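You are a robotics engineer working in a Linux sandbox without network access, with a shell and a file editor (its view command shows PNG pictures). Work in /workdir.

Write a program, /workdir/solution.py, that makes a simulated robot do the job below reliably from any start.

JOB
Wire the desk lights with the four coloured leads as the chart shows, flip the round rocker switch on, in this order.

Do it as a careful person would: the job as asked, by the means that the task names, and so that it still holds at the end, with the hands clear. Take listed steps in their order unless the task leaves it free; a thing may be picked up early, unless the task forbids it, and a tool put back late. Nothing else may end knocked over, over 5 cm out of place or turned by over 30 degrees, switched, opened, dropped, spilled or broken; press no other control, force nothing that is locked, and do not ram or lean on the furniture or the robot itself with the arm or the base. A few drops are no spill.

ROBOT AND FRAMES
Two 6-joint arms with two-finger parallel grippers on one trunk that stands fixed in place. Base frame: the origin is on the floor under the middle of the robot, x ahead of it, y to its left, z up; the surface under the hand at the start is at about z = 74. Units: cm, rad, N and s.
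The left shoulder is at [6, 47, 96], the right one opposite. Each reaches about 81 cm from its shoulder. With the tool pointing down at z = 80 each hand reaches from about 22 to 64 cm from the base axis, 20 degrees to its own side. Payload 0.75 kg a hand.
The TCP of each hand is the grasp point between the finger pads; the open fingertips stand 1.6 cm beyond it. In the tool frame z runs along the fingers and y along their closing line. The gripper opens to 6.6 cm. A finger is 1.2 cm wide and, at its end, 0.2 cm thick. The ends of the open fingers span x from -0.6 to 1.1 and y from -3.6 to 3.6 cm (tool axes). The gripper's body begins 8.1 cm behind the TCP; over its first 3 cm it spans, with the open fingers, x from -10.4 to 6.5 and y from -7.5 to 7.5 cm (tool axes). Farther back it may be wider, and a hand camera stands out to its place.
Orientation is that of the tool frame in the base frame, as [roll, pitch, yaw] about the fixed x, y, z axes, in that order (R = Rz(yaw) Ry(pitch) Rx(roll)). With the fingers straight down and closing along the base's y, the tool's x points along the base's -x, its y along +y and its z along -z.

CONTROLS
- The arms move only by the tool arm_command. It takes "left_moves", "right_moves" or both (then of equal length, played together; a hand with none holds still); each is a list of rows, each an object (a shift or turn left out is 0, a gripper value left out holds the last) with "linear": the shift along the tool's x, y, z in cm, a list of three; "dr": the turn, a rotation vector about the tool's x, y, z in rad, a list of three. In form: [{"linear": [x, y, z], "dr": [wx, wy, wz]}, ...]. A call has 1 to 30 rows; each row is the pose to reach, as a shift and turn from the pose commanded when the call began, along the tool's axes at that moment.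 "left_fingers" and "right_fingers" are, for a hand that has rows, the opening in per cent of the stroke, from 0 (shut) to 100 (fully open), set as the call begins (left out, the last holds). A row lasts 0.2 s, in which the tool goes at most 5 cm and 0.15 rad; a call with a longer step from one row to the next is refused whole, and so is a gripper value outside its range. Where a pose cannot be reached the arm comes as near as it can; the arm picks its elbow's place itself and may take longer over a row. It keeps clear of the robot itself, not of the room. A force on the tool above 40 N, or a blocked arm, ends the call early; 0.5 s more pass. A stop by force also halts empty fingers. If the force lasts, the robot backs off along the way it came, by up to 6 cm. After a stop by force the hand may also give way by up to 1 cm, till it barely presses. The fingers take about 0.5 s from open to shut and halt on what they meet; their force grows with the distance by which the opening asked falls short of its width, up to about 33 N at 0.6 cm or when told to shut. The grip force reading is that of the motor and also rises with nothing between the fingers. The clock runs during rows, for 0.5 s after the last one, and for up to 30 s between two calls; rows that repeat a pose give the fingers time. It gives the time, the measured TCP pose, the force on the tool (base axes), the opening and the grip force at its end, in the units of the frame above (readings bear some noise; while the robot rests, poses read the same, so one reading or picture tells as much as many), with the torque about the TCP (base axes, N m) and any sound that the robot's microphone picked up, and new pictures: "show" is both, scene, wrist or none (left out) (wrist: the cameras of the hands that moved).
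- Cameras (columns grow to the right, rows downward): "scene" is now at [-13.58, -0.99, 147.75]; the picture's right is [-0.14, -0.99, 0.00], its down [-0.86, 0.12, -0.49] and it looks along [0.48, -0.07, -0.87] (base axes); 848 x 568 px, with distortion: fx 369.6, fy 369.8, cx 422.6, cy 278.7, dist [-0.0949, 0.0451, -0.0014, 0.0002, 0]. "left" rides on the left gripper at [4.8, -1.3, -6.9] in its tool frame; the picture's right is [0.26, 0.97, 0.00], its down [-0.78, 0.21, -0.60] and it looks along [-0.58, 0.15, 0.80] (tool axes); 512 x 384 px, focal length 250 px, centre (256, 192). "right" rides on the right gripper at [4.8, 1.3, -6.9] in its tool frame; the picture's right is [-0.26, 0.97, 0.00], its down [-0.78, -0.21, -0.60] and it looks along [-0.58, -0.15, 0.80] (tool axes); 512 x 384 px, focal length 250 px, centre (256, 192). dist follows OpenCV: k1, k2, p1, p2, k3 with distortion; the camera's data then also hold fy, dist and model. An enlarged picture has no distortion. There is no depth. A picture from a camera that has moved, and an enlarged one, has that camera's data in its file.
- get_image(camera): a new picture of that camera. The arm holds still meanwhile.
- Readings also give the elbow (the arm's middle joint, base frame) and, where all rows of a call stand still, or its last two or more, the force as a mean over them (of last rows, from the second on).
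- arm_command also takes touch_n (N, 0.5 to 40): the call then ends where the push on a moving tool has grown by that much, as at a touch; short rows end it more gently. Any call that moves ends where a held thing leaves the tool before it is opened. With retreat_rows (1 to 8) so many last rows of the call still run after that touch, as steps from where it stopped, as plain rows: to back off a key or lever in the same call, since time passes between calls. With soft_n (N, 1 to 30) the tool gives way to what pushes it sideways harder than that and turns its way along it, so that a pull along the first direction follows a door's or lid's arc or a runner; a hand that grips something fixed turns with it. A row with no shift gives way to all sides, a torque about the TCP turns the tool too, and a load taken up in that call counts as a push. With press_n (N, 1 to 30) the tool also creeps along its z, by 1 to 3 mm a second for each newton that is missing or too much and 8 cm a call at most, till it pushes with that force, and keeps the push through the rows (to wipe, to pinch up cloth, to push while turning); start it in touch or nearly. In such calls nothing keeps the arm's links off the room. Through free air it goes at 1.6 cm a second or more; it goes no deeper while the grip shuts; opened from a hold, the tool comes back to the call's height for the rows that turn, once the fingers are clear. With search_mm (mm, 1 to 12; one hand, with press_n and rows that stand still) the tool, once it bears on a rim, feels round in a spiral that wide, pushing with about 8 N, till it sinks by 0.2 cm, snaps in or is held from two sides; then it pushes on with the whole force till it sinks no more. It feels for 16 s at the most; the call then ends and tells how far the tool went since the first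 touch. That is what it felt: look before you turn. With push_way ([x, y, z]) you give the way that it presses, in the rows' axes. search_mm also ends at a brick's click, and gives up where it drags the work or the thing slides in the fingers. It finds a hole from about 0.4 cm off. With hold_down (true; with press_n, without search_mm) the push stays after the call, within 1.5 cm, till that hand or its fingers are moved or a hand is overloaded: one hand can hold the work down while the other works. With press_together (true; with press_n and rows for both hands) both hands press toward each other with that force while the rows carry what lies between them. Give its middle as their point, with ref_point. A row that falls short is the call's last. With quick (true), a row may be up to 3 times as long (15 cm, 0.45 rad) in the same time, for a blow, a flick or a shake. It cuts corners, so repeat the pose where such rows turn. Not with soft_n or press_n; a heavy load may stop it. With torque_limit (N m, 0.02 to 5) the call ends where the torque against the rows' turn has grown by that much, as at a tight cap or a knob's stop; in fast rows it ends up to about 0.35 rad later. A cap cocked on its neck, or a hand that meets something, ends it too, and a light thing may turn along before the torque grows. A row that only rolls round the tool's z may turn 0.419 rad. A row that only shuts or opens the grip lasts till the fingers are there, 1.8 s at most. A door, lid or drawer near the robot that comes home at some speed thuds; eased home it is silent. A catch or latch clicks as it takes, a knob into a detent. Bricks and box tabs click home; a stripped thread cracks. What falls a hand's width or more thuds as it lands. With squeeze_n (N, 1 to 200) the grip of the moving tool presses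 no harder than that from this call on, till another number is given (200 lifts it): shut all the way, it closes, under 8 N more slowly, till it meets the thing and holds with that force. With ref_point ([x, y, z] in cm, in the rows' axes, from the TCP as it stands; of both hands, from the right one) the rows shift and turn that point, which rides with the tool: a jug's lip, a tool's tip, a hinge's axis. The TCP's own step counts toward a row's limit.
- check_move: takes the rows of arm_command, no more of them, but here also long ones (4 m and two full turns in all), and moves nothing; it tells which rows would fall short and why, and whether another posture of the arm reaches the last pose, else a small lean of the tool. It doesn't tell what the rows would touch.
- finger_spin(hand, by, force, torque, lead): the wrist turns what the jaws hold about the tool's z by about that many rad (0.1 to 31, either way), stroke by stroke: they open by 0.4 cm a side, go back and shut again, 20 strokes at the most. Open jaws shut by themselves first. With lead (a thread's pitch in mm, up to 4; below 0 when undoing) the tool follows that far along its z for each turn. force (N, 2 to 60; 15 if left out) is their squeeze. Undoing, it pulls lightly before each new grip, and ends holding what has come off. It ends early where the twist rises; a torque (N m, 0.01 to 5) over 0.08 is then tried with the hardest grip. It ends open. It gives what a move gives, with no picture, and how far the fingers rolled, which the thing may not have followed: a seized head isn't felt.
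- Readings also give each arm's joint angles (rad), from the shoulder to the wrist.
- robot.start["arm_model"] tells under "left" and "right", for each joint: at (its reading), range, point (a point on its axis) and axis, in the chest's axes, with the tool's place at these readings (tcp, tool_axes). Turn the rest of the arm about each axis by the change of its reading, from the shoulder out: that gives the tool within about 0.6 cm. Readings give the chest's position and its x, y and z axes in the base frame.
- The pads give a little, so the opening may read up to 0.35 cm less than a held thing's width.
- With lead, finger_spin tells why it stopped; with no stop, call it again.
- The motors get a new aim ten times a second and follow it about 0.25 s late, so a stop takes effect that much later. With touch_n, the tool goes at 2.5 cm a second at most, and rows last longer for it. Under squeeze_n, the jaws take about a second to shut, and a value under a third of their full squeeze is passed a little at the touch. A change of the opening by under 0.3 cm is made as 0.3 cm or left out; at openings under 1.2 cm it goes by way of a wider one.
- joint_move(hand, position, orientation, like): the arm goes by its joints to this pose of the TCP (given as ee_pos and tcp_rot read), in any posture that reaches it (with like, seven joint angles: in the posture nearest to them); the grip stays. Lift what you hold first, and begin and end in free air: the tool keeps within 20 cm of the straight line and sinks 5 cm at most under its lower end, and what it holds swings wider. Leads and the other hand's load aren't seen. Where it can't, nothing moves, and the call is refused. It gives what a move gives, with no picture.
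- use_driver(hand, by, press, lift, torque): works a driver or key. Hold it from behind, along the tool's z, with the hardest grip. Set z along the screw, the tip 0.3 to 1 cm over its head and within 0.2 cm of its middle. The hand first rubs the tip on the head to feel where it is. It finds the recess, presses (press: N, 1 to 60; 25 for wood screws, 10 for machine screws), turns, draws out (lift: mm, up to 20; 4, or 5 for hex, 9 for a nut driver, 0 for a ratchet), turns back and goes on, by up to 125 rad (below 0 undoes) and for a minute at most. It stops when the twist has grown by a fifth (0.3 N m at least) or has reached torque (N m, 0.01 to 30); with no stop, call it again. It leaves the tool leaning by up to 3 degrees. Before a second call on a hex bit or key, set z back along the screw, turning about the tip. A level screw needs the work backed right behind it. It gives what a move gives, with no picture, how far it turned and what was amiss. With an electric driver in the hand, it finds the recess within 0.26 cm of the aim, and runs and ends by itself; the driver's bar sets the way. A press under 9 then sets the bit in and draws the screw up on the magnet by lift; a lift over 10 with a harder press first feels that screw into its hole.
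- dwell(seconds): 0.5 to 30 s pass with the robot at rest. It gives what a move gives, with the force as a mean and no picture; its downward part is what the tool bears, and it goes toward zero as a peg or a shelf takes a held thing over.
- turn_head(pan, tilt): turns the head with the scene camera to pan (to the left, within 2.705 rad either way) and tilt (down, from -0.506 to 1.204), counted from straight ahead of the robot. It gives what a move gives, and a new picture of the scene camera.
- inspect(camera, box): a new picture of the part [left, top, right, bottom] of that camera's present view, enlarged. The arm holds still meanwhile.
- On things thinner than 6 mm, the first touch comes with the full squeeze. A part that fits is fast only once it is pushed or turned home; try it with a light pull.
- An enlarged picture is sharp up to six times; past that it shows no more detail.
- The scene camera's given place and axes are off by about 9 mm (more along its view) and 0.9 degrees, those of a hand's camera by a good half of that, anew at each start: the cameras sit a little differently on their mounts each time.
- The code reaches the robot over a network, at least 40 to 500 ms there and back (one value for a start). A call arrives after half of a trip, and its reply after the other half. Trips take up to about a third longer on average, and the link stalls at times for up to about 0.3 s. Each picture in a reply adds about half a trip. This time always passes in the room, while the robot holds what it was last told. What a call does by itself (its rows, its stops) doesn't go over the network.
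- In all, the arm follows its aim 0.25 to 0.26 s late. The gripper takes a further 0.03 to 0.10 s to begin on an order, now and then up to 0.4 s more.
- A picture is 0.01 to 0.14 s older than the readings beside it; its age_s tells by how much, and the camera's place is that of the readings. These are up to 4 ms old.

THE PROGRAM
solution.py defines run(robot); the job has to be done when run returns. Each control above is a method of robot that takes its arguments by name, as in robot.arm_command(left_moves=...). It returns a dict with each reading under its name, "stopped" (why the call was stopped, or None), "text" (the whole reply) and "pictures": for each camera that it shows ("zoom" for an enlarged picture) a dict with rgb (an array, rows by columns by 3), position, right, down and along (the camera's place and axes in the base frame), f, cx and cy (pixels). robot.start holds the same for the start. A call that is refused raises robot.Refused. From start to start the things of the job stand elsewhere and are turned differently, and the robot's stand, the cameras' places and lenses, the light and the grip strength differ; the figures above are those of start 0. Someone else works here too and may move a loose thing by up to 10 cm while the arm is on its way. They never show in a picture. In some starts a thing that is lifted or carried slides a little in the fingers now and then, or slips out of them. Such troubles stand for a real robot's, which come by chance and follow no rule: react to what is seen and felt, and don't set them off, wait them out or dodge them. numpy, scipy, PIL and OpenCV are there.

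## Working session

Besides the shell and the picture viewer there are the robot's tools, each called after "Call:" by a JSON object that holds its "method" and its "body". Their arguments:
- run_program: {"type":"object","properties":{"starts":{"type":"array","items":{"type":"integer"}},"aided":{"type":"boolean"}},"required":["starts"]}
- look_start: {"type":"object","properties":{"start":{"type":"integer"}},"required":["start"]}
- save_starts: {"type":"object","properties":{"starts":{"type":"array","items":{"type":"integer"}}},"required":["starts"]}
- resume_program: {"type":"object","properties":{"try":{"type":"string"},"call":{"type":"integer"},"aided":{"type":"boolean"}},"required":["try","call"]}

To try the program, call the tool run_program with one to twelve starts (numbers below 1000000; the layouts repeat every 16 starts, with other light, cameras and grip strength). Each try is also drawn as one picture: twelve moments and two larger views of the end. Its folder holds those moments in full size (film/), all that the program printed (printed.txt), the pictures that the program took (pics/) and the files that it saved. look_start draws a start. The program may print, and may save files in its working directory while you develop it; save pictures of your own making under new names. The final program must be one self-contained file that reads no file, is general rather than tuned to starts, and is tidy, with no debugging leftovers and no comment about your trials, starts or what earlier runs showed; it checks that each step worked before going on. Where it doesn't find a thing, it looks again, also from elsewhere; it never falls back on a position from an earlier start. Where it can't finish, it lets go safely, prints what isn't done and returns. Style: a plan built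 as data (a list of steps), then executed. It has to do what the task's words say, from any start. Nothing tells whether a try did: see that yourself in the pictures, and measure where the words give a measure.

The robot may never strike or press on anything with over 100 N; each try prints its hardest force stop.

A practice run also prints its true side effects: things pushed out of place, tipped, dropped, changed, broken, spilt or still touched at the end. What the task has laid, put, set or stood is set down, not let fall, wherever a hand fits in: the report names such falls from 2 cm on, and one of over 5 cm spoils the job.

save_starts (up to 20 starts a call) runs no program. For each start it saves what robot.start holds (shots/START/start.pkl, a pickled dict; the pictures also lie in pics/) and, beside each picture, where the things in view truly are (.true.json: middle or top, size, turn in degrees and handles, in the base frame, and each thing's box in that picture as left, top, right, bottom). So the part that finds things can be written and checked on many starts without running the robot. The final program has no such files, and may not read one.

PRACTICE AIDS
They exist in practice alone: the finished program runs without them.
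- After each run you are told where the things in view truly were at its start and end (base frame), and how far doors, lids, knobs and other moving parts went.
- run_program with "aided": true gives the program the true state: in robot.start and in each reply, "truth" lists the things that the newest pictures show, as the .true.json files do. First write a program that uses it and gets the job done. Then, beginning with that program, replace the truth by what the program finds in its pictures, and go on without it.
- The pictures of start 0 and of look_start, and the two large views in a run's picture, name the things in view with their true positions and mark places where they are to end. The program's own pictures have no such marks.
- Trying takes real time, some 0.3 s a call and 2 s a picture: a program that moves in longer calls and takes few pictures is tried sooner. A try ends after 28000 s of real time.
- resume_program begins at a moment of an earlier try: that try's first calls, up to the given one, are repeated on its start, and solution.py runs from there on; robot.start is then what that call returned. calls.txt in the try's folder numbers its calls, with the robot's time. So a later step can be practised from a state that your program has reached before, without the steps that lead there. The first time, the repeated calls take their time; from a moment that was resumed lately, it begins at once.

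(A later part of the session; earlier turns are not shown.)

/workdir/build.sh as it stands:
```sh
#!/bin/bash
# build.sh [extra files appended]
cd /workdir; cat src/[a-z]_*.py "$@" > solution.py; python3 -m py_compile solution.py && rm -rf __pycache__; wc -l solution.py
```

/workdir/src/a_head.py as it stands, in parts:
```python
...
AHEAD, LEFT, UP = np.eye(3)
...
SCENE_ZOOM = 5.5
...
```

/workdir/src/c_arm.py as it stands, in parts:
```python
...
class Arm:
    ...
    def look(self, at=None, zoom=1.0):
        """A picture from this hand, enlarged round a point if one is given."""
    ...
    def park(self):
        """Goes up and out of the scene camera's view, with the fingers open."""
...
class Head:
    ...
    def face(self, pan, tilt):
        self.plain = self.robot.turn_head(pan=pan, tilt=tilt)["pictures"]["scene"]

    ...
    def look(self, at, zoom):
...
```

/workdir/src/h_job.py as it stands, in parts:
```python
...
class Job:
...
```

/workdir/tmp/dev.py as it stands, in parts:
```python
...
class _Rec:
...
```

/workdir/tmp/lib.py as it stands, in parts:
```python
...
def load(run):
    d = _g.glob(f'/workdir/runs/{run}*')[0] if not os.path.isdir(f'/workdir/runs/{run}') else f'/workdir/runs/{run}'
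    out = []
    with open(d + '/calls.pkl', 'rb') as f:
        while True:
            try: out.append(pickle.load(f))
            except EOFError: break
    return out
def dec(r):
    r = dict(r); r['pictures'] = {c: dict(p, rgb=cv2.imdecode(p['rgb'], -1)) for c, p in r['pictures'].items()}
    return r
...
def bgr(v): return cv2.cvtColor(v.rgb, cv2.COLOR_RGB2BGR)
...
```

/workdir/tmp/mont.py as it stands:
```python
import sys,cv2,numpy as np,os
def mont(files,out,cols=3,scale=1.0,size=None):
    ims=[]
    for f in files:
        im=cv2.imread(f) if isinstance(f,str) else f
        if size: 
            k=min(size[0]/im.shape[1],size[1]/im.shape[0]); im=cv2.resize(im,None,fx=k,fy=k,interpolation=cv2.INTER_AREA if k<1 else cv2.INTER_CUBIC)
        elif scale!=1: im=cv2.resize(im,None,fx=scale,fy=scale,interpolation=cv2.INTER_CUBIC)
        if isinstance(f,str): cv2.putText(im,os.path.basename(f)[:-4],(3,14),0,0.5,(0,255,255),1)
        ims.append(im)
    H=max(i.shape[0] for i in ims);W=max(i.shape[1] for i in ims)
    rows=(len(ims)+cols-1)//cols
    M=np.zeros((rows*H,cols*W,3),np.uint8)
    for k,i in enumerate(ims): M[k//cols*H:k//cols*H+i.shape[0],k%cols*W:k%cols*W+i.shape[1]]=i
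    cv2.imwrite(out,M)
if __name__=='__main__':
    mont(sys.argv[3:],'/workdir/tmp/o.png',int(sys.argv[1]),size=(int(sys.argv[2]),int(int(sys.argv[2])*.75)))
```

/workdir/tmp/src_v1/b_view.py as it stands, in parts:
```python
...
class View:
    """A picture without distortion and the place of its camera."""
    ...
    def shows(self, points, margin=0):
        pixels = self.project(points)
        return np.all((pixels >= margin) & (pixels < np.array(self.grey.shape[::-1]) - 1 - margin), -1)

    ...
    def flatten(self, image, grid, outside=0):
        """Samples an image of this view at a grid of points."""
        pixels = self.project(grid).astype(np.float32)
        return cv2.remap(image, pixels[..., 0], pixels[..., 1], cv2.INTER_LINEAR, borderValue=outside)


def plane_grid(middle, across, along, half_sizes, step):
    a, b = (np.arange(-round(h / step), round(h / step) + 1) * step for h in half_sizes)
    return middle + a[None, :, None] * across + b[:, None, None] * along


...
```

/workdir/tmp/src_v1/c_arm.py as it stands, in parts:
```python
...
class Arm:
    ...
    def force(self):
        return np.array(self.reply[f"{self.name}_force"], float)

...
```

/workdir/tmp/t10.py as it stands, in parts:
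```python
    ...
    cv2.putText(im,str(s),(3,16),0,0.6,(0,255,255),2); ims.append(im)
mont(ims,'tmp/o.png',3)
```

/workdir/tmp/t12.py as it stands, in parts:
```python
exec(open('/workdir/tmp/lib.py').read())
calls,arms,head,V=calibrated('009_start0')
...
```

Call:
{"method": "run_program", "body": {"starts": [20,23,24,26,28,30]}}

```text
start 20: the program ran to its end; ended at 2060 s after 1555 calls; force stops 10, the hardest at 49 N; side effects: none; picture: runs/011_start20/film.png
truly, at the start (base frame, cm): blue lead middle [33.6, -22.4, 74.3]; blue plug middle [42.3, -13.0, 74.7], turned -57.0 degrees; blue plug middle [45.7, -18.3, 74.7], turned -57.0 degrees; red lead middle [33.0, 7.0, 74.3]; red plug middle [45.7, 6.4, 74.7], turned -105.0 degrees; red plug middle [44.0, 0.3, 74.7], turned -106.0 degrees; green lead middle [27.2, -30.1, 74.3]; green plug middle [38.0, -22.7, 74.7], turned -68.0 degrees; green plug middle [39.8, -28.8, 74.7], turned -71.0 degrees; yellow lead middle [27.4, 17.7, 74.3]; yellow plug middle [39.9, 21.6, 74.7], turned -88.0 degrees; yellow plug middle [39.6, 15.0, 74.7], turned -82.0 degrees; round rocker switch middle [56.8, -3.5, 79.0], turned to -10.0 degrees (shut -10.0, open 10.0)
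truly, at the end (base frame, cm): blue lead middle [44.2, 16.4, 75.7]; blue plug middle [51.5, 18.7, 76.4], turned -88.0 degrees; blue plug middle [51.5, 32.0, 76.4], turned -90.0 degrees; red lead middle [44.5, -14.1, 75.9]; red plug middle [42.8, 8.4, 74.7], turned 19.0 degrees; red plug middle [51.3, -36.9, 76.4], turned -92.0 degrees; green lead middle [43.9, -2.8, 75.8]; green plug middle [51.5, -20.4, 76.4], turned -92.0 degrees; green plug middle [51.4, 9.1, 76.4], turned -87.0 degrees; yellow lead middle [40.8, 7.1, 75.7]; yellow plug middle [51.5, -0.3, 76.4], turned -90.0 degrees; yellow plug middle [51.4, 14.0, 76.4], turned -89.0 degrees; round rocker switch middle [56.8, -3.5, 79.0], turned to -10.0 degrees (shut -10.0, open 10.0); hinge tub middle [64.5, 55.0, 77.4], turned -90.0 degrees
truly, parts that move: round rocker switch turns from -10 (shut) to 10 (open) degrees: -10 at the start, -10 to -10 on the way, -10 at the end
Trying to have all the plugs right in: the plug in socket 2 had come loose
Trying to have all the plugs right in: stopped in row 4 (left hand): the force on the tool passed its limit at 43 N (the readings are from after the s
Trying to have all the plugs right in: stopped in row 10 (left hand): the force on the tool passed its limit at 40 N (the readings are from after the 
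Trying to have all the plugs right in: the plug in socket 3 had come loose
Trying to have all the plugs right in: the plug in socket 5 had come loose
Trying to have all the plugs right in: stopped in row 10 (right hand): the force on the tool passed its limit at 43 N (the readings are from after the
Trying to have all the plugs right in: the plug in socket 1 had come loose
Not done: plug the yellow lead into socket 3 from the left; plug the blue lead into socket 2 from the left; have all the plugs right in; flip the rock
real 4463

start 23: the program ran to its end; ended at 1437 s after 940 calls; force stops 17, the hardest at 52 N; side effects: none; picture: runs/011_start23/film.png
truly, at the start (base frame, cm): blue lead middle [28.7, -6.6, 74.3]; blue plug middle [41.1, -3.3, 74.7], turned -88.0 degrees; blue plug middle [41.3, -9.6, 74.7], turned -94.0 degrees; red lead middle [31.6, -2.1, 74.4]; red plug middle [39.7, 7.2, 74.7], turned -58.0 degrees; red plug middle [44.6, 1.9, 74.7], turned -60.0 degrees; green lead middle [30.7, -18.1, 74.3]; green plug middle [43.5, -18.4, 74.7], turned -104.0 degrees; green plug middle [41.8, -24.6, 74.7], turned -105.0 degrees; yellow lead middle [36.5, 16.2, 74.3]; yellow plug middle [49.0, 19.1, 74.7], turned -91.0 degrees; yellow plug middle [48.8, 12.7, 74.7], turned -91.0 degrees; round rocker switch middle [56.8, -3.5, 79.0], turned to -10.0 degrees (shut -10.0, open 10.0)
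truly, at the end (base frame, cm): blue lead middle [48.0, 14.5, 75.3]; blue plug middle [51.2, 31.8, 76.4], turned -84.0 degrees; blue plug middle [51.0, 18.5, 75.5], turned -83.0 degrees; red lead middle [48.1, -14.7, 75.6]; red plug middle [49.6, -5.7, 75.4], turned -115.0 degrees; red plug middle [51.3, -36.8, 76.4], turned -95.0 degrees; green lead middle [47.6, -2.9, 75.2]; green plug middle [51.4, -20.4, 76.4], turned 71.0 degrees; green plug middle [51.3, 9.1, 76.4], turned -88.0 degrees; yellow lead middle [44.0, 7.4, 75.9]; yellow plug middle [51.4, -0.3, 76.5], turned -90.0 degrees; yellow plug middle [51.5, 14.0, 76.5], turned -89.0 degrees; round rocker switch middle [56.8, -3.5, 79.0], turned to -10.0 degrees (shut -10.0, open 10.0); baluster middle [17.5, 78.7, 79.2], turned -90.0 degrees; hinge tub middle [64.5, 55.0, 77.4], turned -90.0 degrees
truly, parts that move: round rocker switch turns from -10 (shut) to 10 (open) degrees: -10 at the start, -10 to -10 on the way, -10 at the end
Trying to have all the plugs right in: the red plug slipped out
Trying to have all the plugs right in: the red plug does not lie as it seemed
Trying to have all the plugs right in: the red plug does not lie as it seemed
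Trying to have all the plugs right in: stopped in row 4 (right hand): the force on the tool passed its limit at 45 N (the readings are from after the 
Trying to have all the plugs right in: stopped in row 2 (right hand): the held thing left the tool; the commanded pose is now the measured one
Trying to have all the plugs right in: the plug is still not in
Trying to have all the plugs right in: the plug in socket 2 had come loose
Not done: plug the red lead into socket 6 from the left; have all the plugs right in; flip the rocker switch on; take the hands away
real 3386

start 24: the program ran to its end; ended at 731 s after 409 calls; force stops 2, the hardest at 42 N; side effects: none; picture: runs/011_start24/film.png
truly, at the start (base frame, cm): blue lead middle [29.2, -3.3, 74.5]; blue plug middle [42.6, -3.5, 74.7], turned -101.0 degrees; blue plug middle [40.0, -9.1, 74.7], turned -108.0 degrees; red lead middle [30.4, 7.3, 74.3]; red plug middle [42.4, 12.2, 74.7], turned -85.0 degrees; red plug middle [42.8, 5.8, 74.7], turned -85.0 degrees; green lead middle [29.8, -16.6, 74.3]; green plug middle [42.5, -17.4, 74.7], turned -108.0 degrees; green plug middle [40.6, -23.4, 74.7], turned -108.0 degrees; yellow lead middle [31.1, 21.4, 74.4]; yellow plug middle [43.6, 23.9, 74.7], turned -91.0 degrees; yellow plug middle [43.5, 17.8, 74.7], turned -94.0 degrees; round rocker switch middle [51.8, 1.5, 79.0], turned to -10.0 degrees (shut -10.0, open 10.0); try square middle [67.6, 43.6, 74.7], turned -85.0 degrees; wiring chart middle [65.1, 6.5, 87.3], turned -90.0 degrees; hinge tub middle [59.5, 60.0, 77.4], turned -90.0 degrees
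truly, at the end (base frame, cm): blue lead middle [38.0, 25.4, 75.7]; blue plug middle [46.5, 37.0, 76.4], turned -90.0 degrees; blue plug middle [46.5, 23.8, 76.5], turned -90.0 degrees; red lead middle [35.8, -14.4, 74.9]; red plug middle [46.5, -1.7, 76.4], turned -91.0 degrees; red plug middle [46.5, -31.9, 76.4], turned -93.0 degrees; green lead middle [36.0, -3.5, 74.9]; green plug middle [46.5, 14.2, 76.4], turned -90.0 degrees; green plug middle [46.5, -15.5, 76.4], turned -90.0 degrees; yellow lead middle [34.0, 11.2, 74.8]; yellow plug middle [46.5, 19.0, 76.4], turned -90.0 degrees; yellow plug middle [46.5, 4.7, 76.4], turned -90.0 degrees; round rocker switch middle [51.8, 1.4, 79.0], turned to 10.0 degrees (shut -10.0, open 10.0); hinge tub middle [59.5, 60.0, 77.4], turned -90.0 degrees; try square middle [67.6, 43.6, 74.7], turned -85.0 degrees
truly, parts that move: round rocker switch turns from -10 (shut) to 10 (open) degrees: -10 at the start, -10 to 10 on the way, 10 at the end
Trying to plug the red lead into socket 8 from the left: the red plug sits askew in the fingers
Trying to plug the yellow lead into socket 3 from the left: the yellow plug is not where it was seen
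Trying to plug the yellow lead into socket 3 from the left: the yellow plug is not where it was seen
Trying to plug the yellow lead into socket 3 from the left: the yellow plug is not where it was seen
Trying to plug the yellow lead into socket 3 from the left: the yellow plug is not where it was seen
The lights are wired and switched on.
real 931

start 26: the program ran to its end; ended at 504 s after 332 calls; force stops 2, the hardest at 40 N; side effects: none; picture: runs/011_start26/film.png
truly, at the start (base frame, cm): blue lead middle [27.5, -4.1, 74.3]; blue plug middle [37.9, 3.3, 74.7], turned -69.0 degrees; blue plug middle [40.2, -2.7, 74.7], turned -69.0 degrees; red lead middle [30.8, 4.0, 74.6]; red plug middle [40.1, 14.0, 74.7], turned -56.0 degrees; red plug middle [43.7, 8.6, 74.7], turned -56.0 degrees; green lead middle [29.0, -32.1, 74.3]; green plug middle [39.1, -24.3, 74.7], turned -67.0 degrees; green plug middle [41.6, -30.2, 74.7], turned -67.0 degrees; yellow lead middle [26.1, 21.9, 74.3]; yellow plug middle [37.3, 28.0, 74.7], turned -75.0 degrees; yellow plug middle [38.9, 21.9, 74.7], turned -75.0 degrees; round rocker switch middle [51.8, 1.5, 79.0], turned to -10.0 degrees (shut -10.0, open 10.0); wiring chart middle [65.2, 3.0, 87.3], turned -89.0 degrees
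truly, at the end (base frame, cm): blue lead middle [33.9, 30.6, 74.9]; blue plug middle [46.5, 37.0, 76.3], turned -90.0 degrees; blue plug middle [46.5, 23.8, 76.4], turned -90.0 degrees; red lead middle [35.1, -15.2, 75.2]; red plug middle [46.5, -1.7, 76.4], turned -89.0 degrees; red plug middle [46.5, -31.9, 76.4], turned -92.0 degrees; green lead middle [35.1, -0.4, 75.0]; green plug middle [46.5, 14.2, 76.4], turned -90.0 degrees; green plug middle [46.5, -15.5, 76.4], turned -90.0 degrees; yellow lead middle [35.5, 17.4, 75.0]; yellow plug middle [46.5, 19.0, 76.4], turned -91.0 degrees; yellow plug middle [46.5, 4.7, 76.4], turned -92.0 degrees; round rocker switch middle [51.8, 1.4, 79.0], turned to 10.0 degrees (shut -10.0, open 10.0); hinge tub middle [59.5, 60.0, 77.4], turned -90.0 degrees; try square middle [67.6, 43.6, 74.7], turned -85.0 degrees
truly, parts that move: round rocker switch turns from -10 (shut) to 10 (open) degrees: -10 at the start, -10 to 10 on the way, 10 at the end
The lights are wired and switched on.
real 625

start 28: the program ran to its end; ended at 1470 s after 1215 calls; force stops 9, the hardest at 47 N; side effects: none; picture: runs/011_start28/film.png
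truly, at the start (base frame, cm): blue lead middle [31.3, -19.4, 74.3]; blue plug middle [39.3, -9.4, 74.7], turned -52.0 degrees; blue plug middle [43.1, -14.5, 74.7], turned -53.0 degrees; red lead middle [26.6, 20.4, 74.4]; red plug middle [38.0, 15.8, 74.7], turned -126.0 degrees; red plug middle [35.9, 11.5, 74.7], turned -123.0 degrees; green lead middle [31.3, -16.0, 74.4]; green plug middle [43.3, -20.0, 74.8], turned -121.0 degrees; green plug middle [40.2, -25.5, 74.7], turned -130.0 degrees; yellow lead middle [26.7, 19.5, 74.4]; yellow plug middle [35.5, 28.7, 74.7], turned -58.0 degrees; yellow plug middle [38.9, 23.3, 74.7], turned -55.0 degrees; round rocker switch middle [51.8, 1.5, 79.0], turned to -10.0 degrees (shut -10.0, open 10.0); wiring chart middle [65.1, 6.5, 87.3], turned -90.0 degrees
truly, at the end (base frame, cm): blue lead middle [34.2, 27.1, 74.9]; blue plug middle [46.5, 37.0, 76.4], turned -91.0 degrees; blue plug middle [46.5, 23.8, 76.4], turned -90.0 degrees; red lead middle [36.9, -13.4, 74.9]; red plug middle [46.5, -1.7, 76.4], turned -90.0 degrees; red plug middle [46.5, -32.0, 76.4], turned -91.0 degrees; green lead middle [34.1, 14.5, 75.5]; green plug middle [36.4, 7.6, 75.5], turned -160.0 degrees; green plug middle [46.5, 14.2, 76.4], turned -90.0 degrees; yellow lead middle [34.3, 10.1, 74.8]; yellow plug middle [46.5, 19.0, 76.4], turned -89.0 degrees; yellow plug middle [46.5, 4.7, 76.4], turned -89.0 degrees; round rocker switch middle [51.8, 1.5, 79.0], turned to -10.0 degrees (shut -10.0, open 10.0); hinge tub middle [59.5, 60.0, 77.4], turned -90.0 degrees; try square middle [67.6, 43.6, 74.7], turned -85.0 degrees
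truly, parts that move: round rocker switch turns from -10 (shut) to 10 (open) degrees: -10 at the start, -10 to -10 on the way, -10 at the end
Trying to have all the plugs right in: stopped in row 6 (left hand): the force on the tool passed its limit at 47 N (the readings are from after the s
Trying to have all the plugs right in: stopped in row 4 (left hand): the force on the tool passed its limit at 41 N (the readings are from after the s
Trying to have all the plugs right in: the green plug sits askew in the fingers
Trying to have all the plugs right in: the plug in socket 4 had come loose
Trying to have all the plugs right in: the green plug does not lie as it seemed
Trying to have all the plugs right in: the green plug does not lie as it seemed
Trying to have all the plugs right in: the green plug does not lie as it seemed
Not done: plug the green lead into socket 7 from the left; have all the plugs right in; flip the rocker switch on; take the hands away
real 2020

start 30: the program ran to its end; ended at 2577 s after 1499 calls; force stops 10, the hardest at 42 N; side effects: none; picture: runs/011_start30/film.png
truly, at the start (base frame, cm): blue lead middle [33.8, -16.0, 74.3]; blue plug middle [43.5, -11.1, 74.7], turned -72.0 degrees; blue plug middle [46.6, -11.5, 74.7], turned -67.0 degrees; red lead middle [34.4, 1.8, 74.3]; red plug middle [46.0, 7.2, 74.7], turned -79.0 degrees; red plug middle [47.3, 1.1, 74.7], turned -83.0 degrees; green lead middle [32.4, -37.7, 74.3]; green plug middle [42.3, -29.7, 74.7], turned -65.0 degrees; green plug middle [45.0, -35.5, 74.7], turned -65.0 degrees; yellow lead middle [29.5, 27.7, 74.3]; yellow plug middle [42.0, 25.3, 74.7], turned -115.0 degrees; yellow plug middle [39.3, 19.5, 74.7], turned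 -115.0 degrees; round rocker switch middle [56.8, -8.5, 79.0], turned to -10.0 degrees (shut -10.0, open 10.0)
truly, at the end (base frame, cm): blue lead middle [37.7, 14.3, 75.7]; blue plug middle [51.5, 13.8, 76.4], turned -89.0 degrees; blue plug middle [42.1, 17.9, 75.0], turned 73.0 degrees; red lead middle [44.6, -20.6, 75.8]; red plug middle [51.4, -11.8, 76.3], turned -88.0 degrees; red plug middle [51.1, -41.6, 76.6], turned -102.0 degrees; green lead middle [40.1, -10.9, 75.1]; green plug middle [51.5, 4.2, 76.4], turned -89.0 degrees; green plug middle [51.5, -25.5, 76.5], turned -90.0 degrees; yellow lead middle [39.0, 2.1, 74.6]; yellow plug middle [51.5, 9.0, 76.3], turned -91.0 degrees; yellow plug middle [51.4, -5.3, 76.4], turned -90.0 degrees; round rocker switch middle [56.8, -8.5, 79.0], turned to -10.0 degrees (shut -10.0, open 10.0); baluster middle [17.5, 73.7, 79.2], turned -90.0 degrees; hinge tub middle [64.5, 50.0, 77.4], turned -90.0 degrees; baluster middle [17.5, 77.7, 79.2], turned -90.0 degrees
truly, parts that move: round rocker switch turns from -10 (shut) to 10 (open) degrees: -10 at the start, -10 to -10 on the way, -10 at the end
Trying to have all the plugs right in: the fingers did not close on the blue plug alone
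Trying to have all the plugs right in: the fingers did not close on the blue plug alone
Trying to have all the plugs right in: the fingers did not close on the blue plug alone
Trying to have all the plugs right in: the fingers did not close on the blue plug alone
Trying to have all the plugs right in: the blue plug does not lie as it seemed
Trying to have all the plugs right in: the fingers did not close on the blue plug alone
Trying to have all the plugs right in: the blue plug does not lie as it seemed
Not done: plug the blue lead into socket 1 from the left; have all the plugs right in; flip the rocker switch on; take the hands away
real 3323
```

```bash
cd /workdir && cat > tmp/sl.sh <<'E'
#!/bin/bash
# short log
sed -e 's/; the commanded pose is now the measured one//; s/(the readings are from after the stop)//; s/stopped in row [0-9]* ([a-z]* hand): //; s/np\.//g; s/  */ /g; s/the force on the tool passed its limit at//; s/from the left//; s/ 7[45]\.[0-9]* *\]/]/g; s/{.force.: 22, .search_mm.: \(.\)}/s\1/' /workdir/runs/$1/log.txt | grep -v 'heard: snap\|grip -> 2.4\|it sank and bears\|plug_in . 0\|is_home -> True' | cut -c1-${2:-150}
E
tmp/sl.sh 011_start20 | head -150
```

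```text
[57] calibrate -> {'left': 810, 'right': 296, 'scene': 216}
[66] survey -> <red [44.53 -0.26] -20 fit 0.86> <red [46.39 5.94] -10 fit 0.84> <yellow [40.71 21.1] 0 fit 0.86> <yellow [40.44 14.65] 10 fit 0.72> <g
[66] find_leads -> (('blue', 'blue', 'yellow', 'green', 'yellow', 'red', 'green', 'red'), [7, 5, 4, 2, 0, 1, 3, 6], array([ 53.88, 31.38, 76.14, 53.08
[69] survey -> <red [44.53 -0.26] -20 fit 0.86> <red [46.44 5.96] -10 fit 0.85> gaps {}
[69] pick left <red [44.53 -0.26] -20 fit 0.86> 0.35
[71] landing_for -> <red [44.53 -0.19] -16 fit 0.95> (0, False_)
[76] grip -> 0 width 1.27 miss [-0.06 0.1 0.01]
[77] lay_down left <red [43.52 -1.5] 0 fit 0.00>
[88] survey -> <red [43.66 -1.79] -20 fit 0.85> <red [46.42 5.93] -10 fit 0.84> gaps {}
[88] pick right <red [43.66 -1.79] -20 fit 0.85> 0.26
[90] landing_for -> <red [43.53 -1.72] -17 fit 0.97> (0, False_)
[95] grip -> 0 width 1.3 miss [ 0.08 -0.04 0.1 ]
[96] insert right 7
[99] measure_hold -> [-0.14 -0. 1.09] pitch 14.4
[103] press {'search_mm': 4} miss [ 0.06 0.04 -0.02] pose [-0.66 14.43 0. ]
[104] press -> snap went [0.86, 0.07, 0.17] at [ 51.38 -37.54 77.16] t 127.5
[113] survey -> <red [46.36 0.98] 70 fit 0.91> gaps {7: -0.13}
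[113] pick right <red [46.36 0.98] 70 fit 0.91> 0.35
[115] landing_for -> <red [46.32 1.04] 72 fit 0.97> (0, False_)
[120] grip -> 0 width 1.27 miss [ 0.05 -0.02 -0.07]
[121] insert right 5
[124] measure_hold -> [ 0.03 -0. 1.26] pitch 19.8
[128] press {'search_mm': 4} miss [ 0.11 -0.04 0.07] pose [-0.66 19.79 0. ]
[129] press -> snap went [0.98, -0.16, 0.06] at [51.77 -7.23 77.36] t 164.1
[138] survey -> <yellow [39.74 17.9] 70 fit 0.88> <yellow [44.75 -6.46] 30 fit 0.82> gaps {}
[138] pick right <yellow [44.75 -6.46] 30 fit 0.82> 0.44
[140] landing_for -> <yellow [44.71 -6.36] 25 fit 0.93> (2.4, False_)
[146] grip -> 0 width 1.3 miss [-0. -0.13 0.02]
[147] insert right 4
Trying to plug the yellow lead into socket 5 : the yellow plug sits askew in the fingers
[150] lay_down right <yellow [43.51 -0.95] -1 fit 0.00>
[158] plug_in 4 1
[161] survey -> <yellow [39.78 17.64] 70 fit 0.87> <yellow [45.84 2.04] 50 fit 0.87> gaps {}
[161] pick right <yellow [45.84 2.04] 50 fit 0.87> 0.44
[163] landing_for -> <yellow [45.67 2.11] 50 fit 0.95> (0, False_)
[168] grip -> 0 width 1.27 miss [-0.15 -0.17 0.04]
[169] insert right 4
[172] measure_hold -> [ 0.08 -0. 1.47] pitch 24.5
[176] press {'search_mm': 4} miss [-0.05 -0.02 -0.02] pose [-0.66 24.52 8. ]
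[177] press -> went [0.58, -0.26, 0.18] at [51.44 -1.24 77.58] t 238.2
[177] press {'rows': 15} miss [0. 0. 0.] pose [ 4.81 21.68 6.92]
 [call 178] STOP the arm was blocked
[178] press -> went None at [51.33 -1.19 77.57] t 239.2
 [call 179] STOP  40 N 
Trying to plug the yellow lead into socket 5 :  40 N 
[179] lay_down right <yellow [43.5 -1.2] 5 fit 0.00>
[187] plug_in 4 2
[190] survey -> <yellow [39.79 17.53] 70 fit 0.89> <yellow [47.01 0.33] 30 fit 0.86> gaps {}
[190] pick left <yellow [39.79 17.53] 70 fit 0.89> 0.61
[192] landing_for -> <yellow [39.72 17.68] 72 fit 0.96> (-0.5, False_)
[197] grip -> 0 width 1.27 miss [ 0.3 0.02 -0.12]
[198] insert left 4
[201] measure_hold -> [0.4 0. 1.19] pitch 29.8
[205] press {'search_mm': 4} miss [0.04 0.04 0.06] pose [-0.66 29.82 -8. ]
 [call 206] STOP  40 N 
[206] press -> snap went [0.7, 0.01, 0.06] at [52.07 -0.99 77.36] t 279.1
[215] survey -> <yellow [47.06 0.33] 30 fit 0.80> gaps {4: -0.02}
[215] pick right <yellow [47.06 0.33] 30 fit 0.80> 0.35
[217] landing_for -> <yellow [46.86 0.43] 27 fit 0.97> (3.6, True_)
[223] grip -> 0 width 1.3 miss [ 0.43 -0.26 -0.02]
[225] lay_down right <yellow [45.02 1.5] 0 fit 0.00>
[236] survey -> <yellow [46.88 2.61] 30 fit 0.86> gaps {4: 0.05}
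[236] pick right <yellow [46.88 2.61] 30 fit 0.86> 0.35
[238] landing_for -> <yellow [46.67 2.58] 32 fit 0.96> (0, False_)
[243] grip -> 0 width 1.27 miss [-0.14 -0.09 -0.01]
[244] lay_down right <yellow [45.02 1.5] 0 fit 0.00>
[255] survey -> <yellow [47.11 2.41] 30 fit 0.87> gaps {4: 0.08}
[255] pick right <yellow [47.11 2.41] 30 fit 0.87> 0.35
[257] landing_for -> <yellow [46.99 2.46] 28 fit 0.96> (0, False_)
[262] grip -> 0 width 1.27 miss [-0.06 -0.1 -0.04]
[263] lay_down right <yellow [45.02 1.5] 0 fit 0.00>
[274] survey -> <yellow [47.08 2.27] 30 fit 0.88> gaps {4: 0.06}
[274] pick right <yellow [47.08 2.27] 30 fit 0.88> 0.35
[276] landing_for -> <yellow [46.93 2.29] 29 fit 0.95> (0, False_)
[281] grip -> 0 width 1.27 miss [-0.04 -0. -0.01]
[282] lay_down right <yellow [45.02 1.5] 0 fit 0.00>
Trying to plug the yellow lead into socket 3 : the plug is still not in
[290] plug_in 2 1
[293] survey -> <yellow [46.97 2.38] 30 fit 0.88> gaps {4: 0.07}
[293] pick right <yellow [46.97 2.38] 30 fit 0.88> 0.35
[295] landing_for -> <yellow [46.81 2.49] 30 fit 0.95> (0, False_)
[300] grip -> 0 width 1.27 miss [-0.13 -0.12 -0.18]
[301] lay_down right <yellow [45.02 1.5] 0 fit 0.00>
[312] survey -> <yellow [46.98 2.27] 30 fit 0.87> gaps {4: 0.07}
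[312] pick right <yellow [46.98 2.27] 30 fit 0.87> 0.35
[314] landing_for -> <yellow [47.07 2.4] 28 fit 0.96> (0, False_)
[320] grip -> 0 width 1.27 miss [-0.27 -0.05 -0.07]
[321] lay_down right <yellow [45.02 1.5] 0 fit 0.00>
[332] survey -> <yellow [46.94 2.05] 30 fit 0.87> gaps {4: 0.06}
[332] pick right <yellow [46.94 2.05] 30 fit 0.87> 0.35
[334] landing_for -> <yellow [46.79 2.16] 28 fit 0.95> (0, False_)
[339] grip -> 0 width 1.27 miss [-0.06 -0.15 -0.16]
[340] lay_down right <yellow [45.02 1.5] 0 fit 0.00>
[351] survey -> <yellow [47.08 2.22] 30 fit 0.85> gaps {4: 0.07}
[351] pick right <yellow [47.08 2.22] 30 fit 0.85> 0.35
[353] landing_for -> <yellow [46.97 2.21] 26 fit 0.96> (0, False_)
[359] grip -> 0 width 1.27 miss [-0.1 -0.07 -0.01]
[360] lay_down right <yellow [45.02 1.5] 0 fit 0.00>
Trying to plug the yellow lead into socket 3 : the plug is still not in
[368] plug_in 2 2
[371] survey -> <yellow [46.84 2.23] 30 fit 0.89> gaps {4: 0.08}
[371] pick right <yellow [46.84 2.23] 30 fit 0.89> 0.35
[373] landing_for -> <yellow [46.82 2.3] 29 fit 0.96> (0, False_)
[378] grip -> 0 width 1.27 miss [-0.01 0.02 -0.05]
[379] lay_down right <yellow [45.02 1.5] 0 fit 0.00>
[390] survey -> <yellow [46.86 2.21] 30 fit 0.88> gaps {4: 0.08}
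[390] pick right <yellow [46.86 2.21] 30 fit 0.88> 0.35
[392] landing_for -> <yellow [46.69 2.27] 28 fit 0.95> (0, False_)
[397] grip -> 0 width 1.27 miss [-0.06 -0.01 0.07]
[398] lay_down right <yellow [45.02 1.5] 0 fit 0.00>
[409] survey -> <yellow [47.13 2.35] 30 fit 0.86> gaps {4: 0.07}
[409] pick right <yellow [47.13 2.35] 30 fit 0.86> 0.35
[411] landing_for -> <yellow [47.01 2.5] 28 fit 0.96> (0, False_)
[416] grip -> 0 width 1.27 miss [-0.1 0.1 -0.08]
[417] lay_down right <yellow [45.02 1.5] 0 fit 0.00>
[428] survey -> <yellow [46.84 2.23] 30 fit 0.87> gaps {4: 0.08}
[428] pick right <yellow [46.84 2.23] 30 fit 0.87> 0.35
[430] landing_for -> <yellow [46.64 2.25] 27 fit 0.96> (0, False_)
[435] grip -> 0 width 1.27 miss [-0.07 -0.1 -0.04]
[436] lay_down right <yellow [45.02 1.5] 0 fit 0.00>
Trying to plug the yellow lead into socket 3 : the plug is still not in
[444] plug_in 2 3
[447] survey -> <yellow [47.08 2.22] 30 fit 0.86> gaps {4: 0.08}
[447] pick right <yellow [47.08 2.22] 30 fit 0.86> 0.35
[449] landing_for -> <yellow [46.93 2.22] 27 fit 0.95> (0, False_)
[454] grip -> 0 width 1.27 miss [-0.14 -0.09 -0.11]
[455] lay_down right <yellow [45.02 1.5] 0 fit 0.00>
[466] survey -> <yellow [47.03 2.2] 30 fit 0.86> gaps {4: 0.07}
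[466] pick right <yellow [47.03 2.2] 30 fit 0.86> 0.35
[468] landing_for -> <yellow [46.95 2.33] 27 fit 0.96> (0, False_)
[473] grip -> 0 width 1.27 miss [-0.21 -0.09 0.01]
[474] lay_down right <yellow [45.02 1.5] 0 fit 0.00>
[485] survey -> <yellow [47.06 2.45] 30 fit 0.87> gaps {4: 0.08}
[485] pick right <yellow [47.06 2.45] 30 fit 0.87> 0.35
[487] landing_for -> <yellow [46.88 2.45] 28 fit 0.96> (0, False_)
[492] grip -> 0 width 1.27 miss [-0.08 -0.1 0.03]
[493] lay_down right <yellow [45.02 1.5] 0 fit 0.00>
[504] survey -> <yellow [46.89 2.19] 30 fit 0.88> gaps {4: 0.08}
[504] pick right <yellow [46.89 2.19] 30 fit 0.88> 0.35
[506] landing_for -> <yellow [46.79 2.26] 27 fit 0.95> (0, False_)
[511] grip -> 0 width 1.27 miss [-0.08 -0.02 -0.12]
[512] lay_down right <yellow [45.02 1.5] 0 fit 0.00>
Trying to plug the yellow lead into socket 3 : the plug is still not in
[520] plug_in 2 4
[523] survey -> <yellow [46.94 2.31] 30 fit 0.89> gaps {4: 0.07}
[523] pick right <yellow [46.94 2.31] 30 fit 0.89> 0.35
[525] landing_for -> <yellow [46.78 2.35] 28 fit 0.96> (0, False_)
[530] grip -> 0 width 1.27 miss [-0.02 -0.05 -0.05]
[531] lay_down right <yellow [45.02 1.5] 0 fit 0.00>
[542] survey -> <yellow [46.83 2.29] 30 fit 0.88> gaps {4: 0.08}
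```

View /workdir/runs/011_start20/film.png

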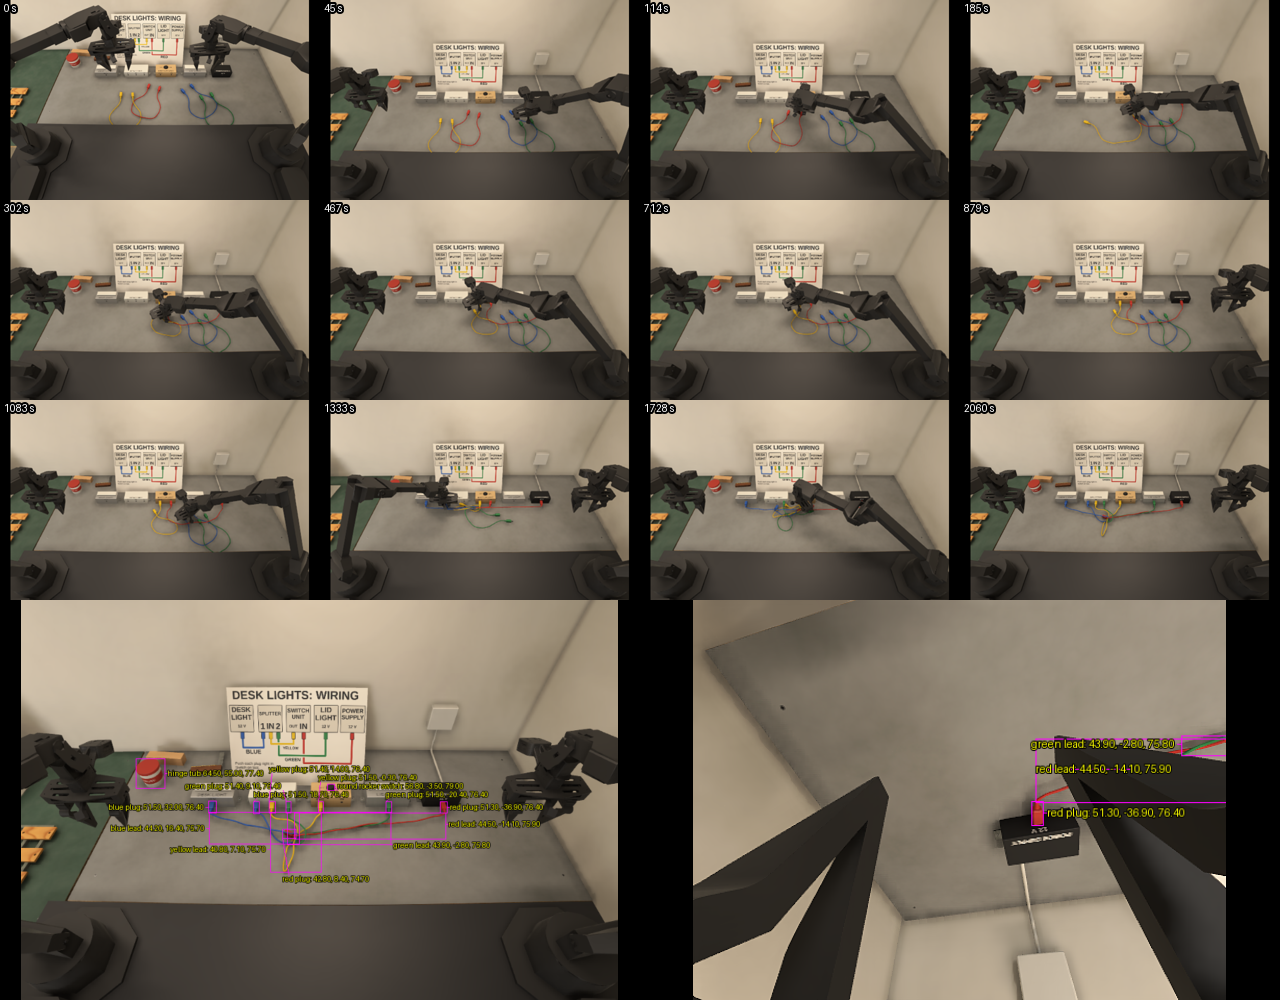

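```bash
cd /workdir && cat > tmp/strip.py <<'E'
# strip.py RUN [calls...]: top-down mosaics of the surveys in which something changed
exec(open('/workdir/tmp/lib.py').read())
import re
run=sys.argv[1]; calls=load(run); log=open(f'runs/{run}/log.txt').read()
step=float(os.environ.get('STEP',0.19)); lo=int(sys.argv[2]) if len(sys.argv)>2 else 0; hi=int(sys.argv[3]) if len(sys.argv)>3 else 10**6
I=[i for i,(n,kw,r) in enumerate(calls) if n=='inspect' and kw['camera']=='scene' and i>55]
groups=[]
for i in I:
    if groups and groups[-1][-1]==i-1: groups[-1].append(i)
    else: groups.append([i])
ims=[]; last=None
for g in groups:
    if not lo<=g[0]<=hi: continue
    V=[View(dec(calls[i][2])['pictures']['zoom'],'scene') for i in g]
    if len(V)<3: continue
    grid=plane_grid(np.array([38,-1,74.5]),-LEFT,-AHEAD,(45,18),step); im=np.zeros(grid.shape,np.uint8)
    for v in V[::-1]:
        m=v.shows(grid,2); im[m]=v.flatten(bgr(v),grid)[m]
    if last is not None and (np.abs(im.astype(int)-last).max(2)*(im.min(2)>0)*(last.min(2)>0)>45).mean()<float(os.environ.get('TH',0.008)): continue
    last=im.copy(); im=cv2.convertScaleAbs(im,alpha=160/np.median(im[im>0]))
    cv2.putText(im,str(g[0]),(3,16),0,0.55,(0,0,0),2); ims.append(im)
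print(len(ims)); mont(ims[:int(os.environ.get('N',18))],'tmp/o.png',int(os.environ.get('C',3)))
E
python3 tmp/strip.py 011_start20
```

```text
31
```

View /workdir/tmp/o.png

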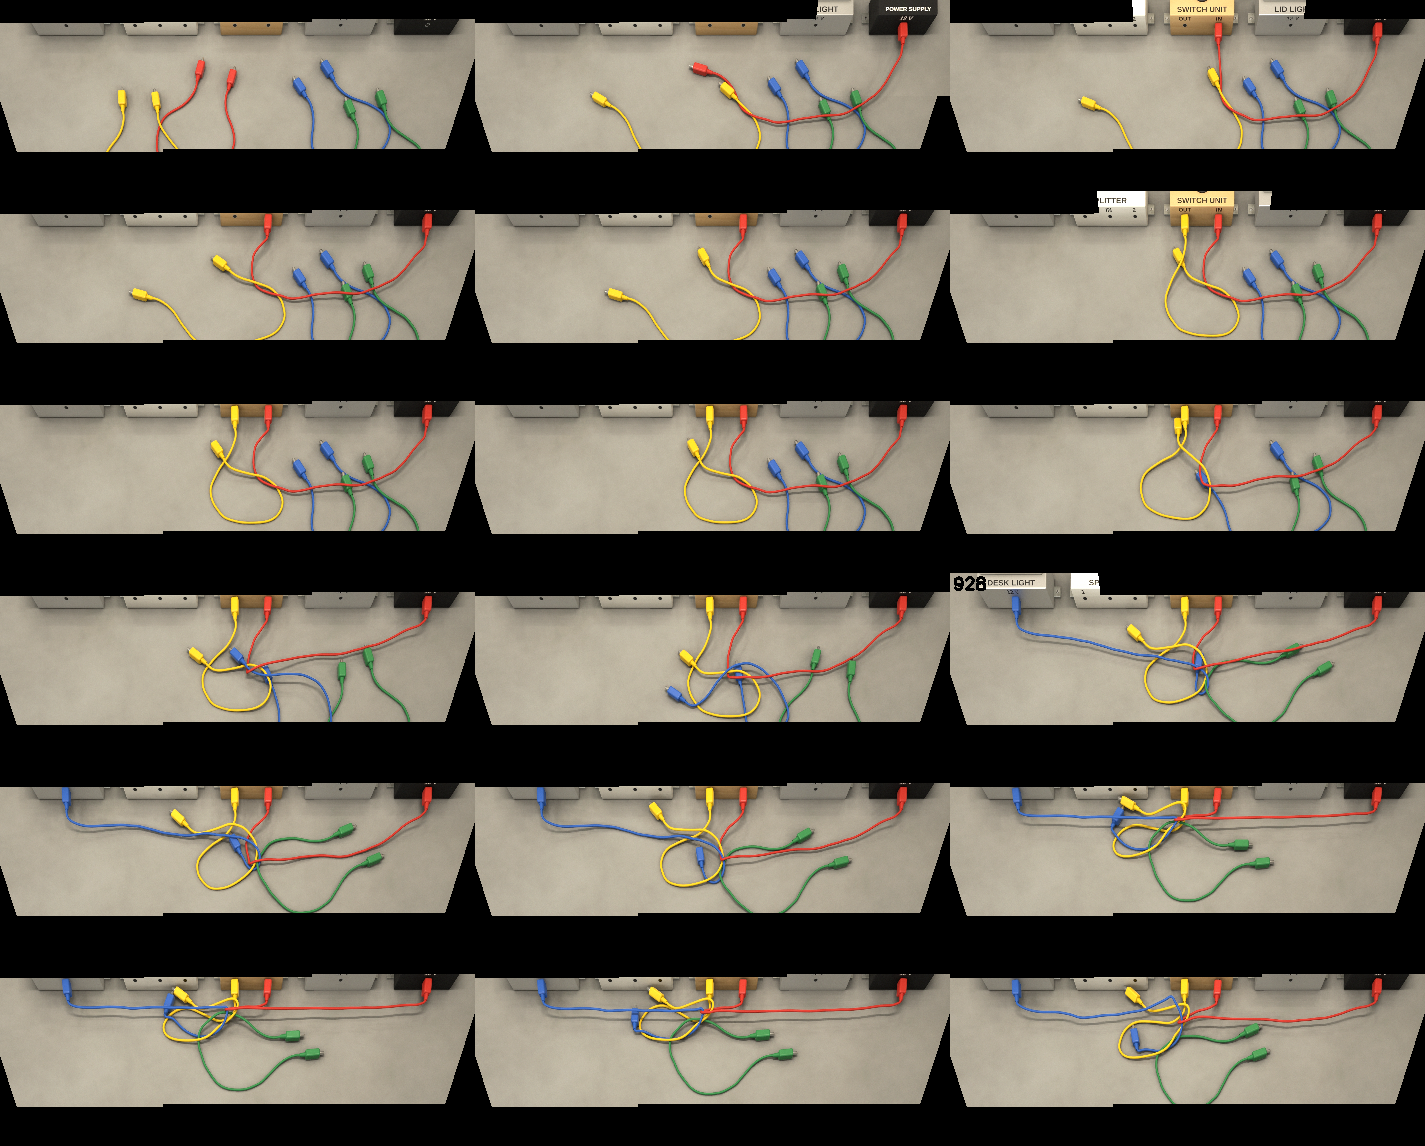

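```bash
cd /workdir && sed -i "s/cv2.putText(im,str(g\[0\]),(3,16),0,0.55,(0,0,0),2)/cv2.putText(im,str(g[0]),(3,im.shape[0]-8),0,0.55,(255,255,255),2)/" tmp/strip.py && for r in 23 28 30; do N=9 STEP=0.2 python3 tmp/strip.py 011_start$r; cp tmp/o.png tmp/o$r.png; done; python3 -c "
import cv2,numpy as np
cv2.imwrite('tmp/o.png',np.vstack([cv2.imread(f'tmp/o{r}.png') for r in (23,28,30)]))"
```

```text
25
23
24
```

View /workdir/tmp/o.png

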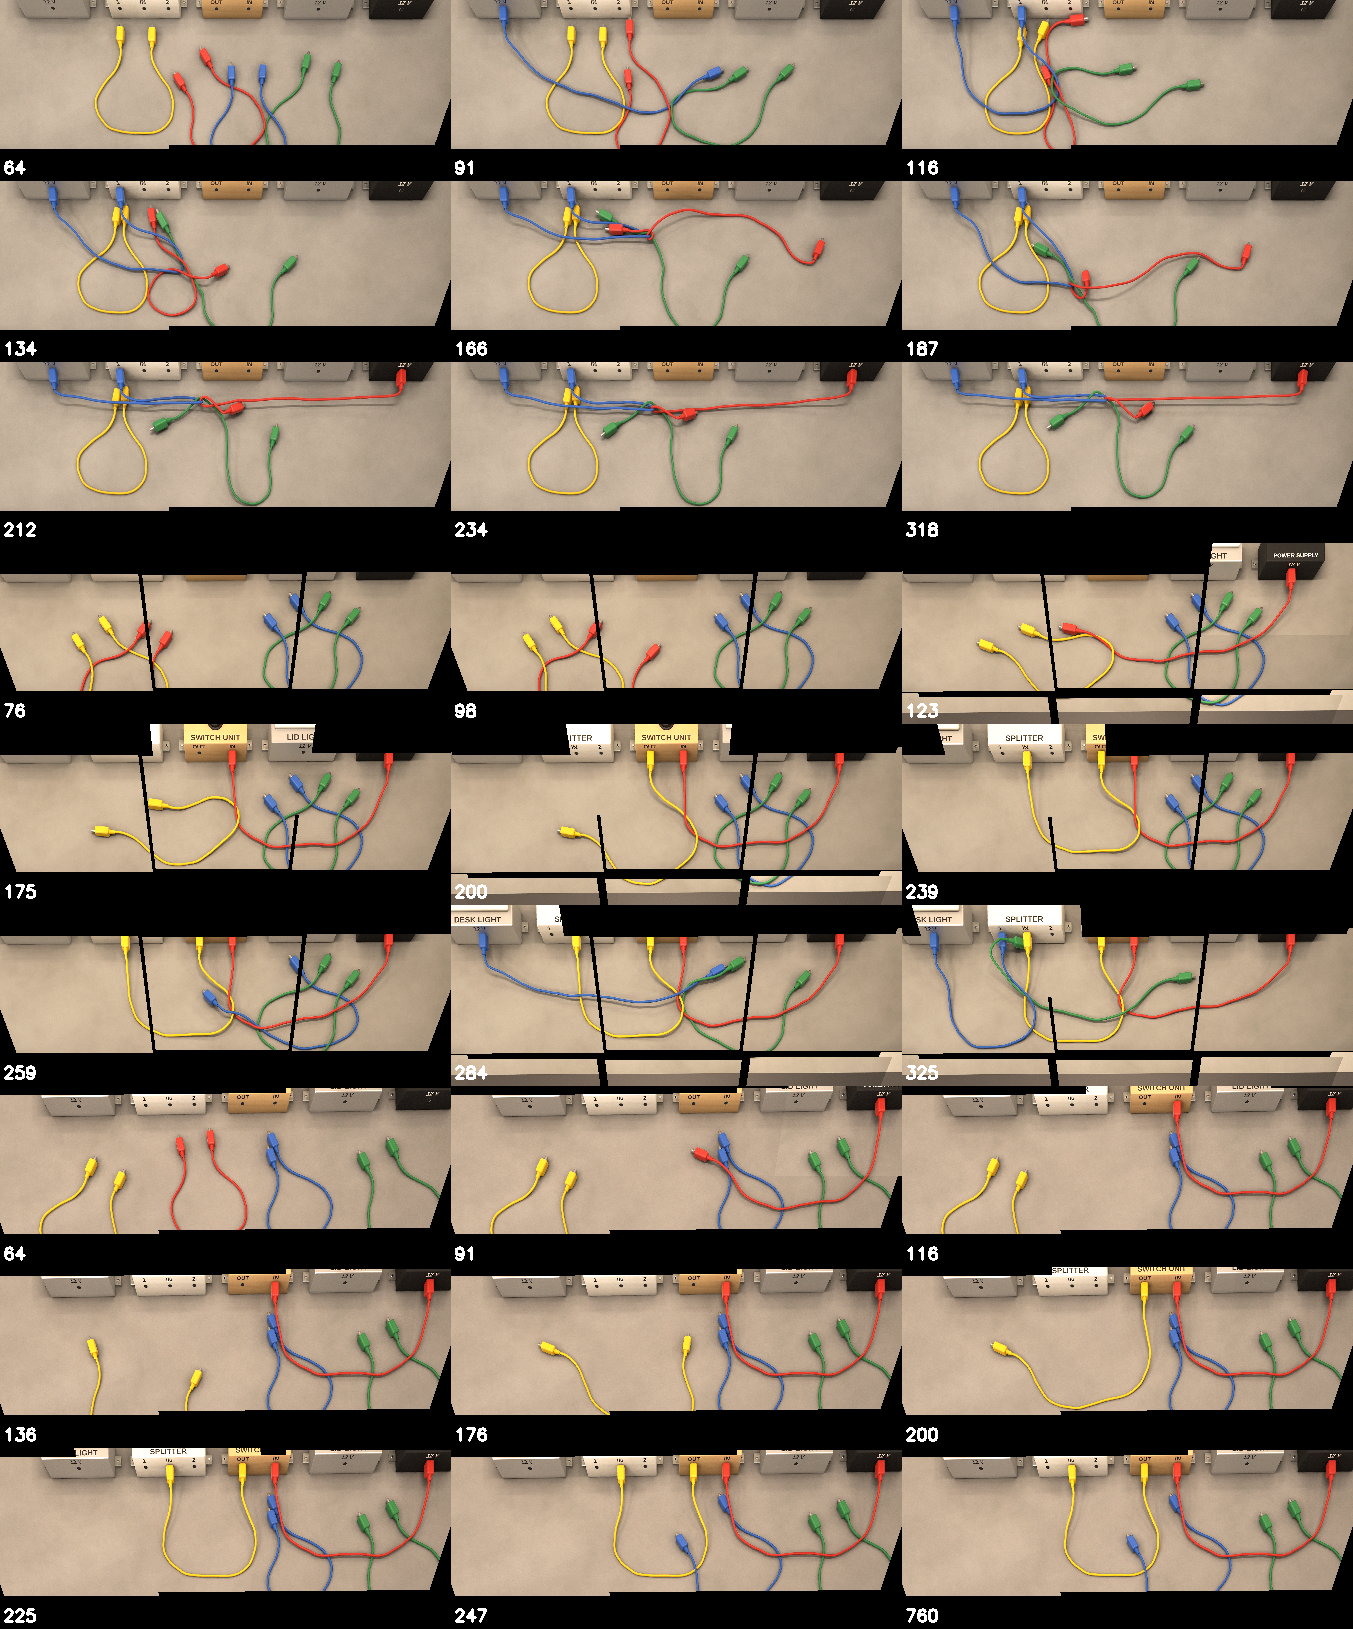

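```bash
cd /workdir && cat > tmp/exp_cross.py <<'E'
def run(robot):
    job=Job(_Rec(robot)); job.park(); job.head.face(0.0,0.85)
    for x in (42,28):
        for y in (27,0,-27): job.head.look(np.array([x,y,74.]),SCENE_ZOOM)
E
./build.sh tmp/dev.py tmp/exp_cross.py
```

```text
1438 solution.py
```

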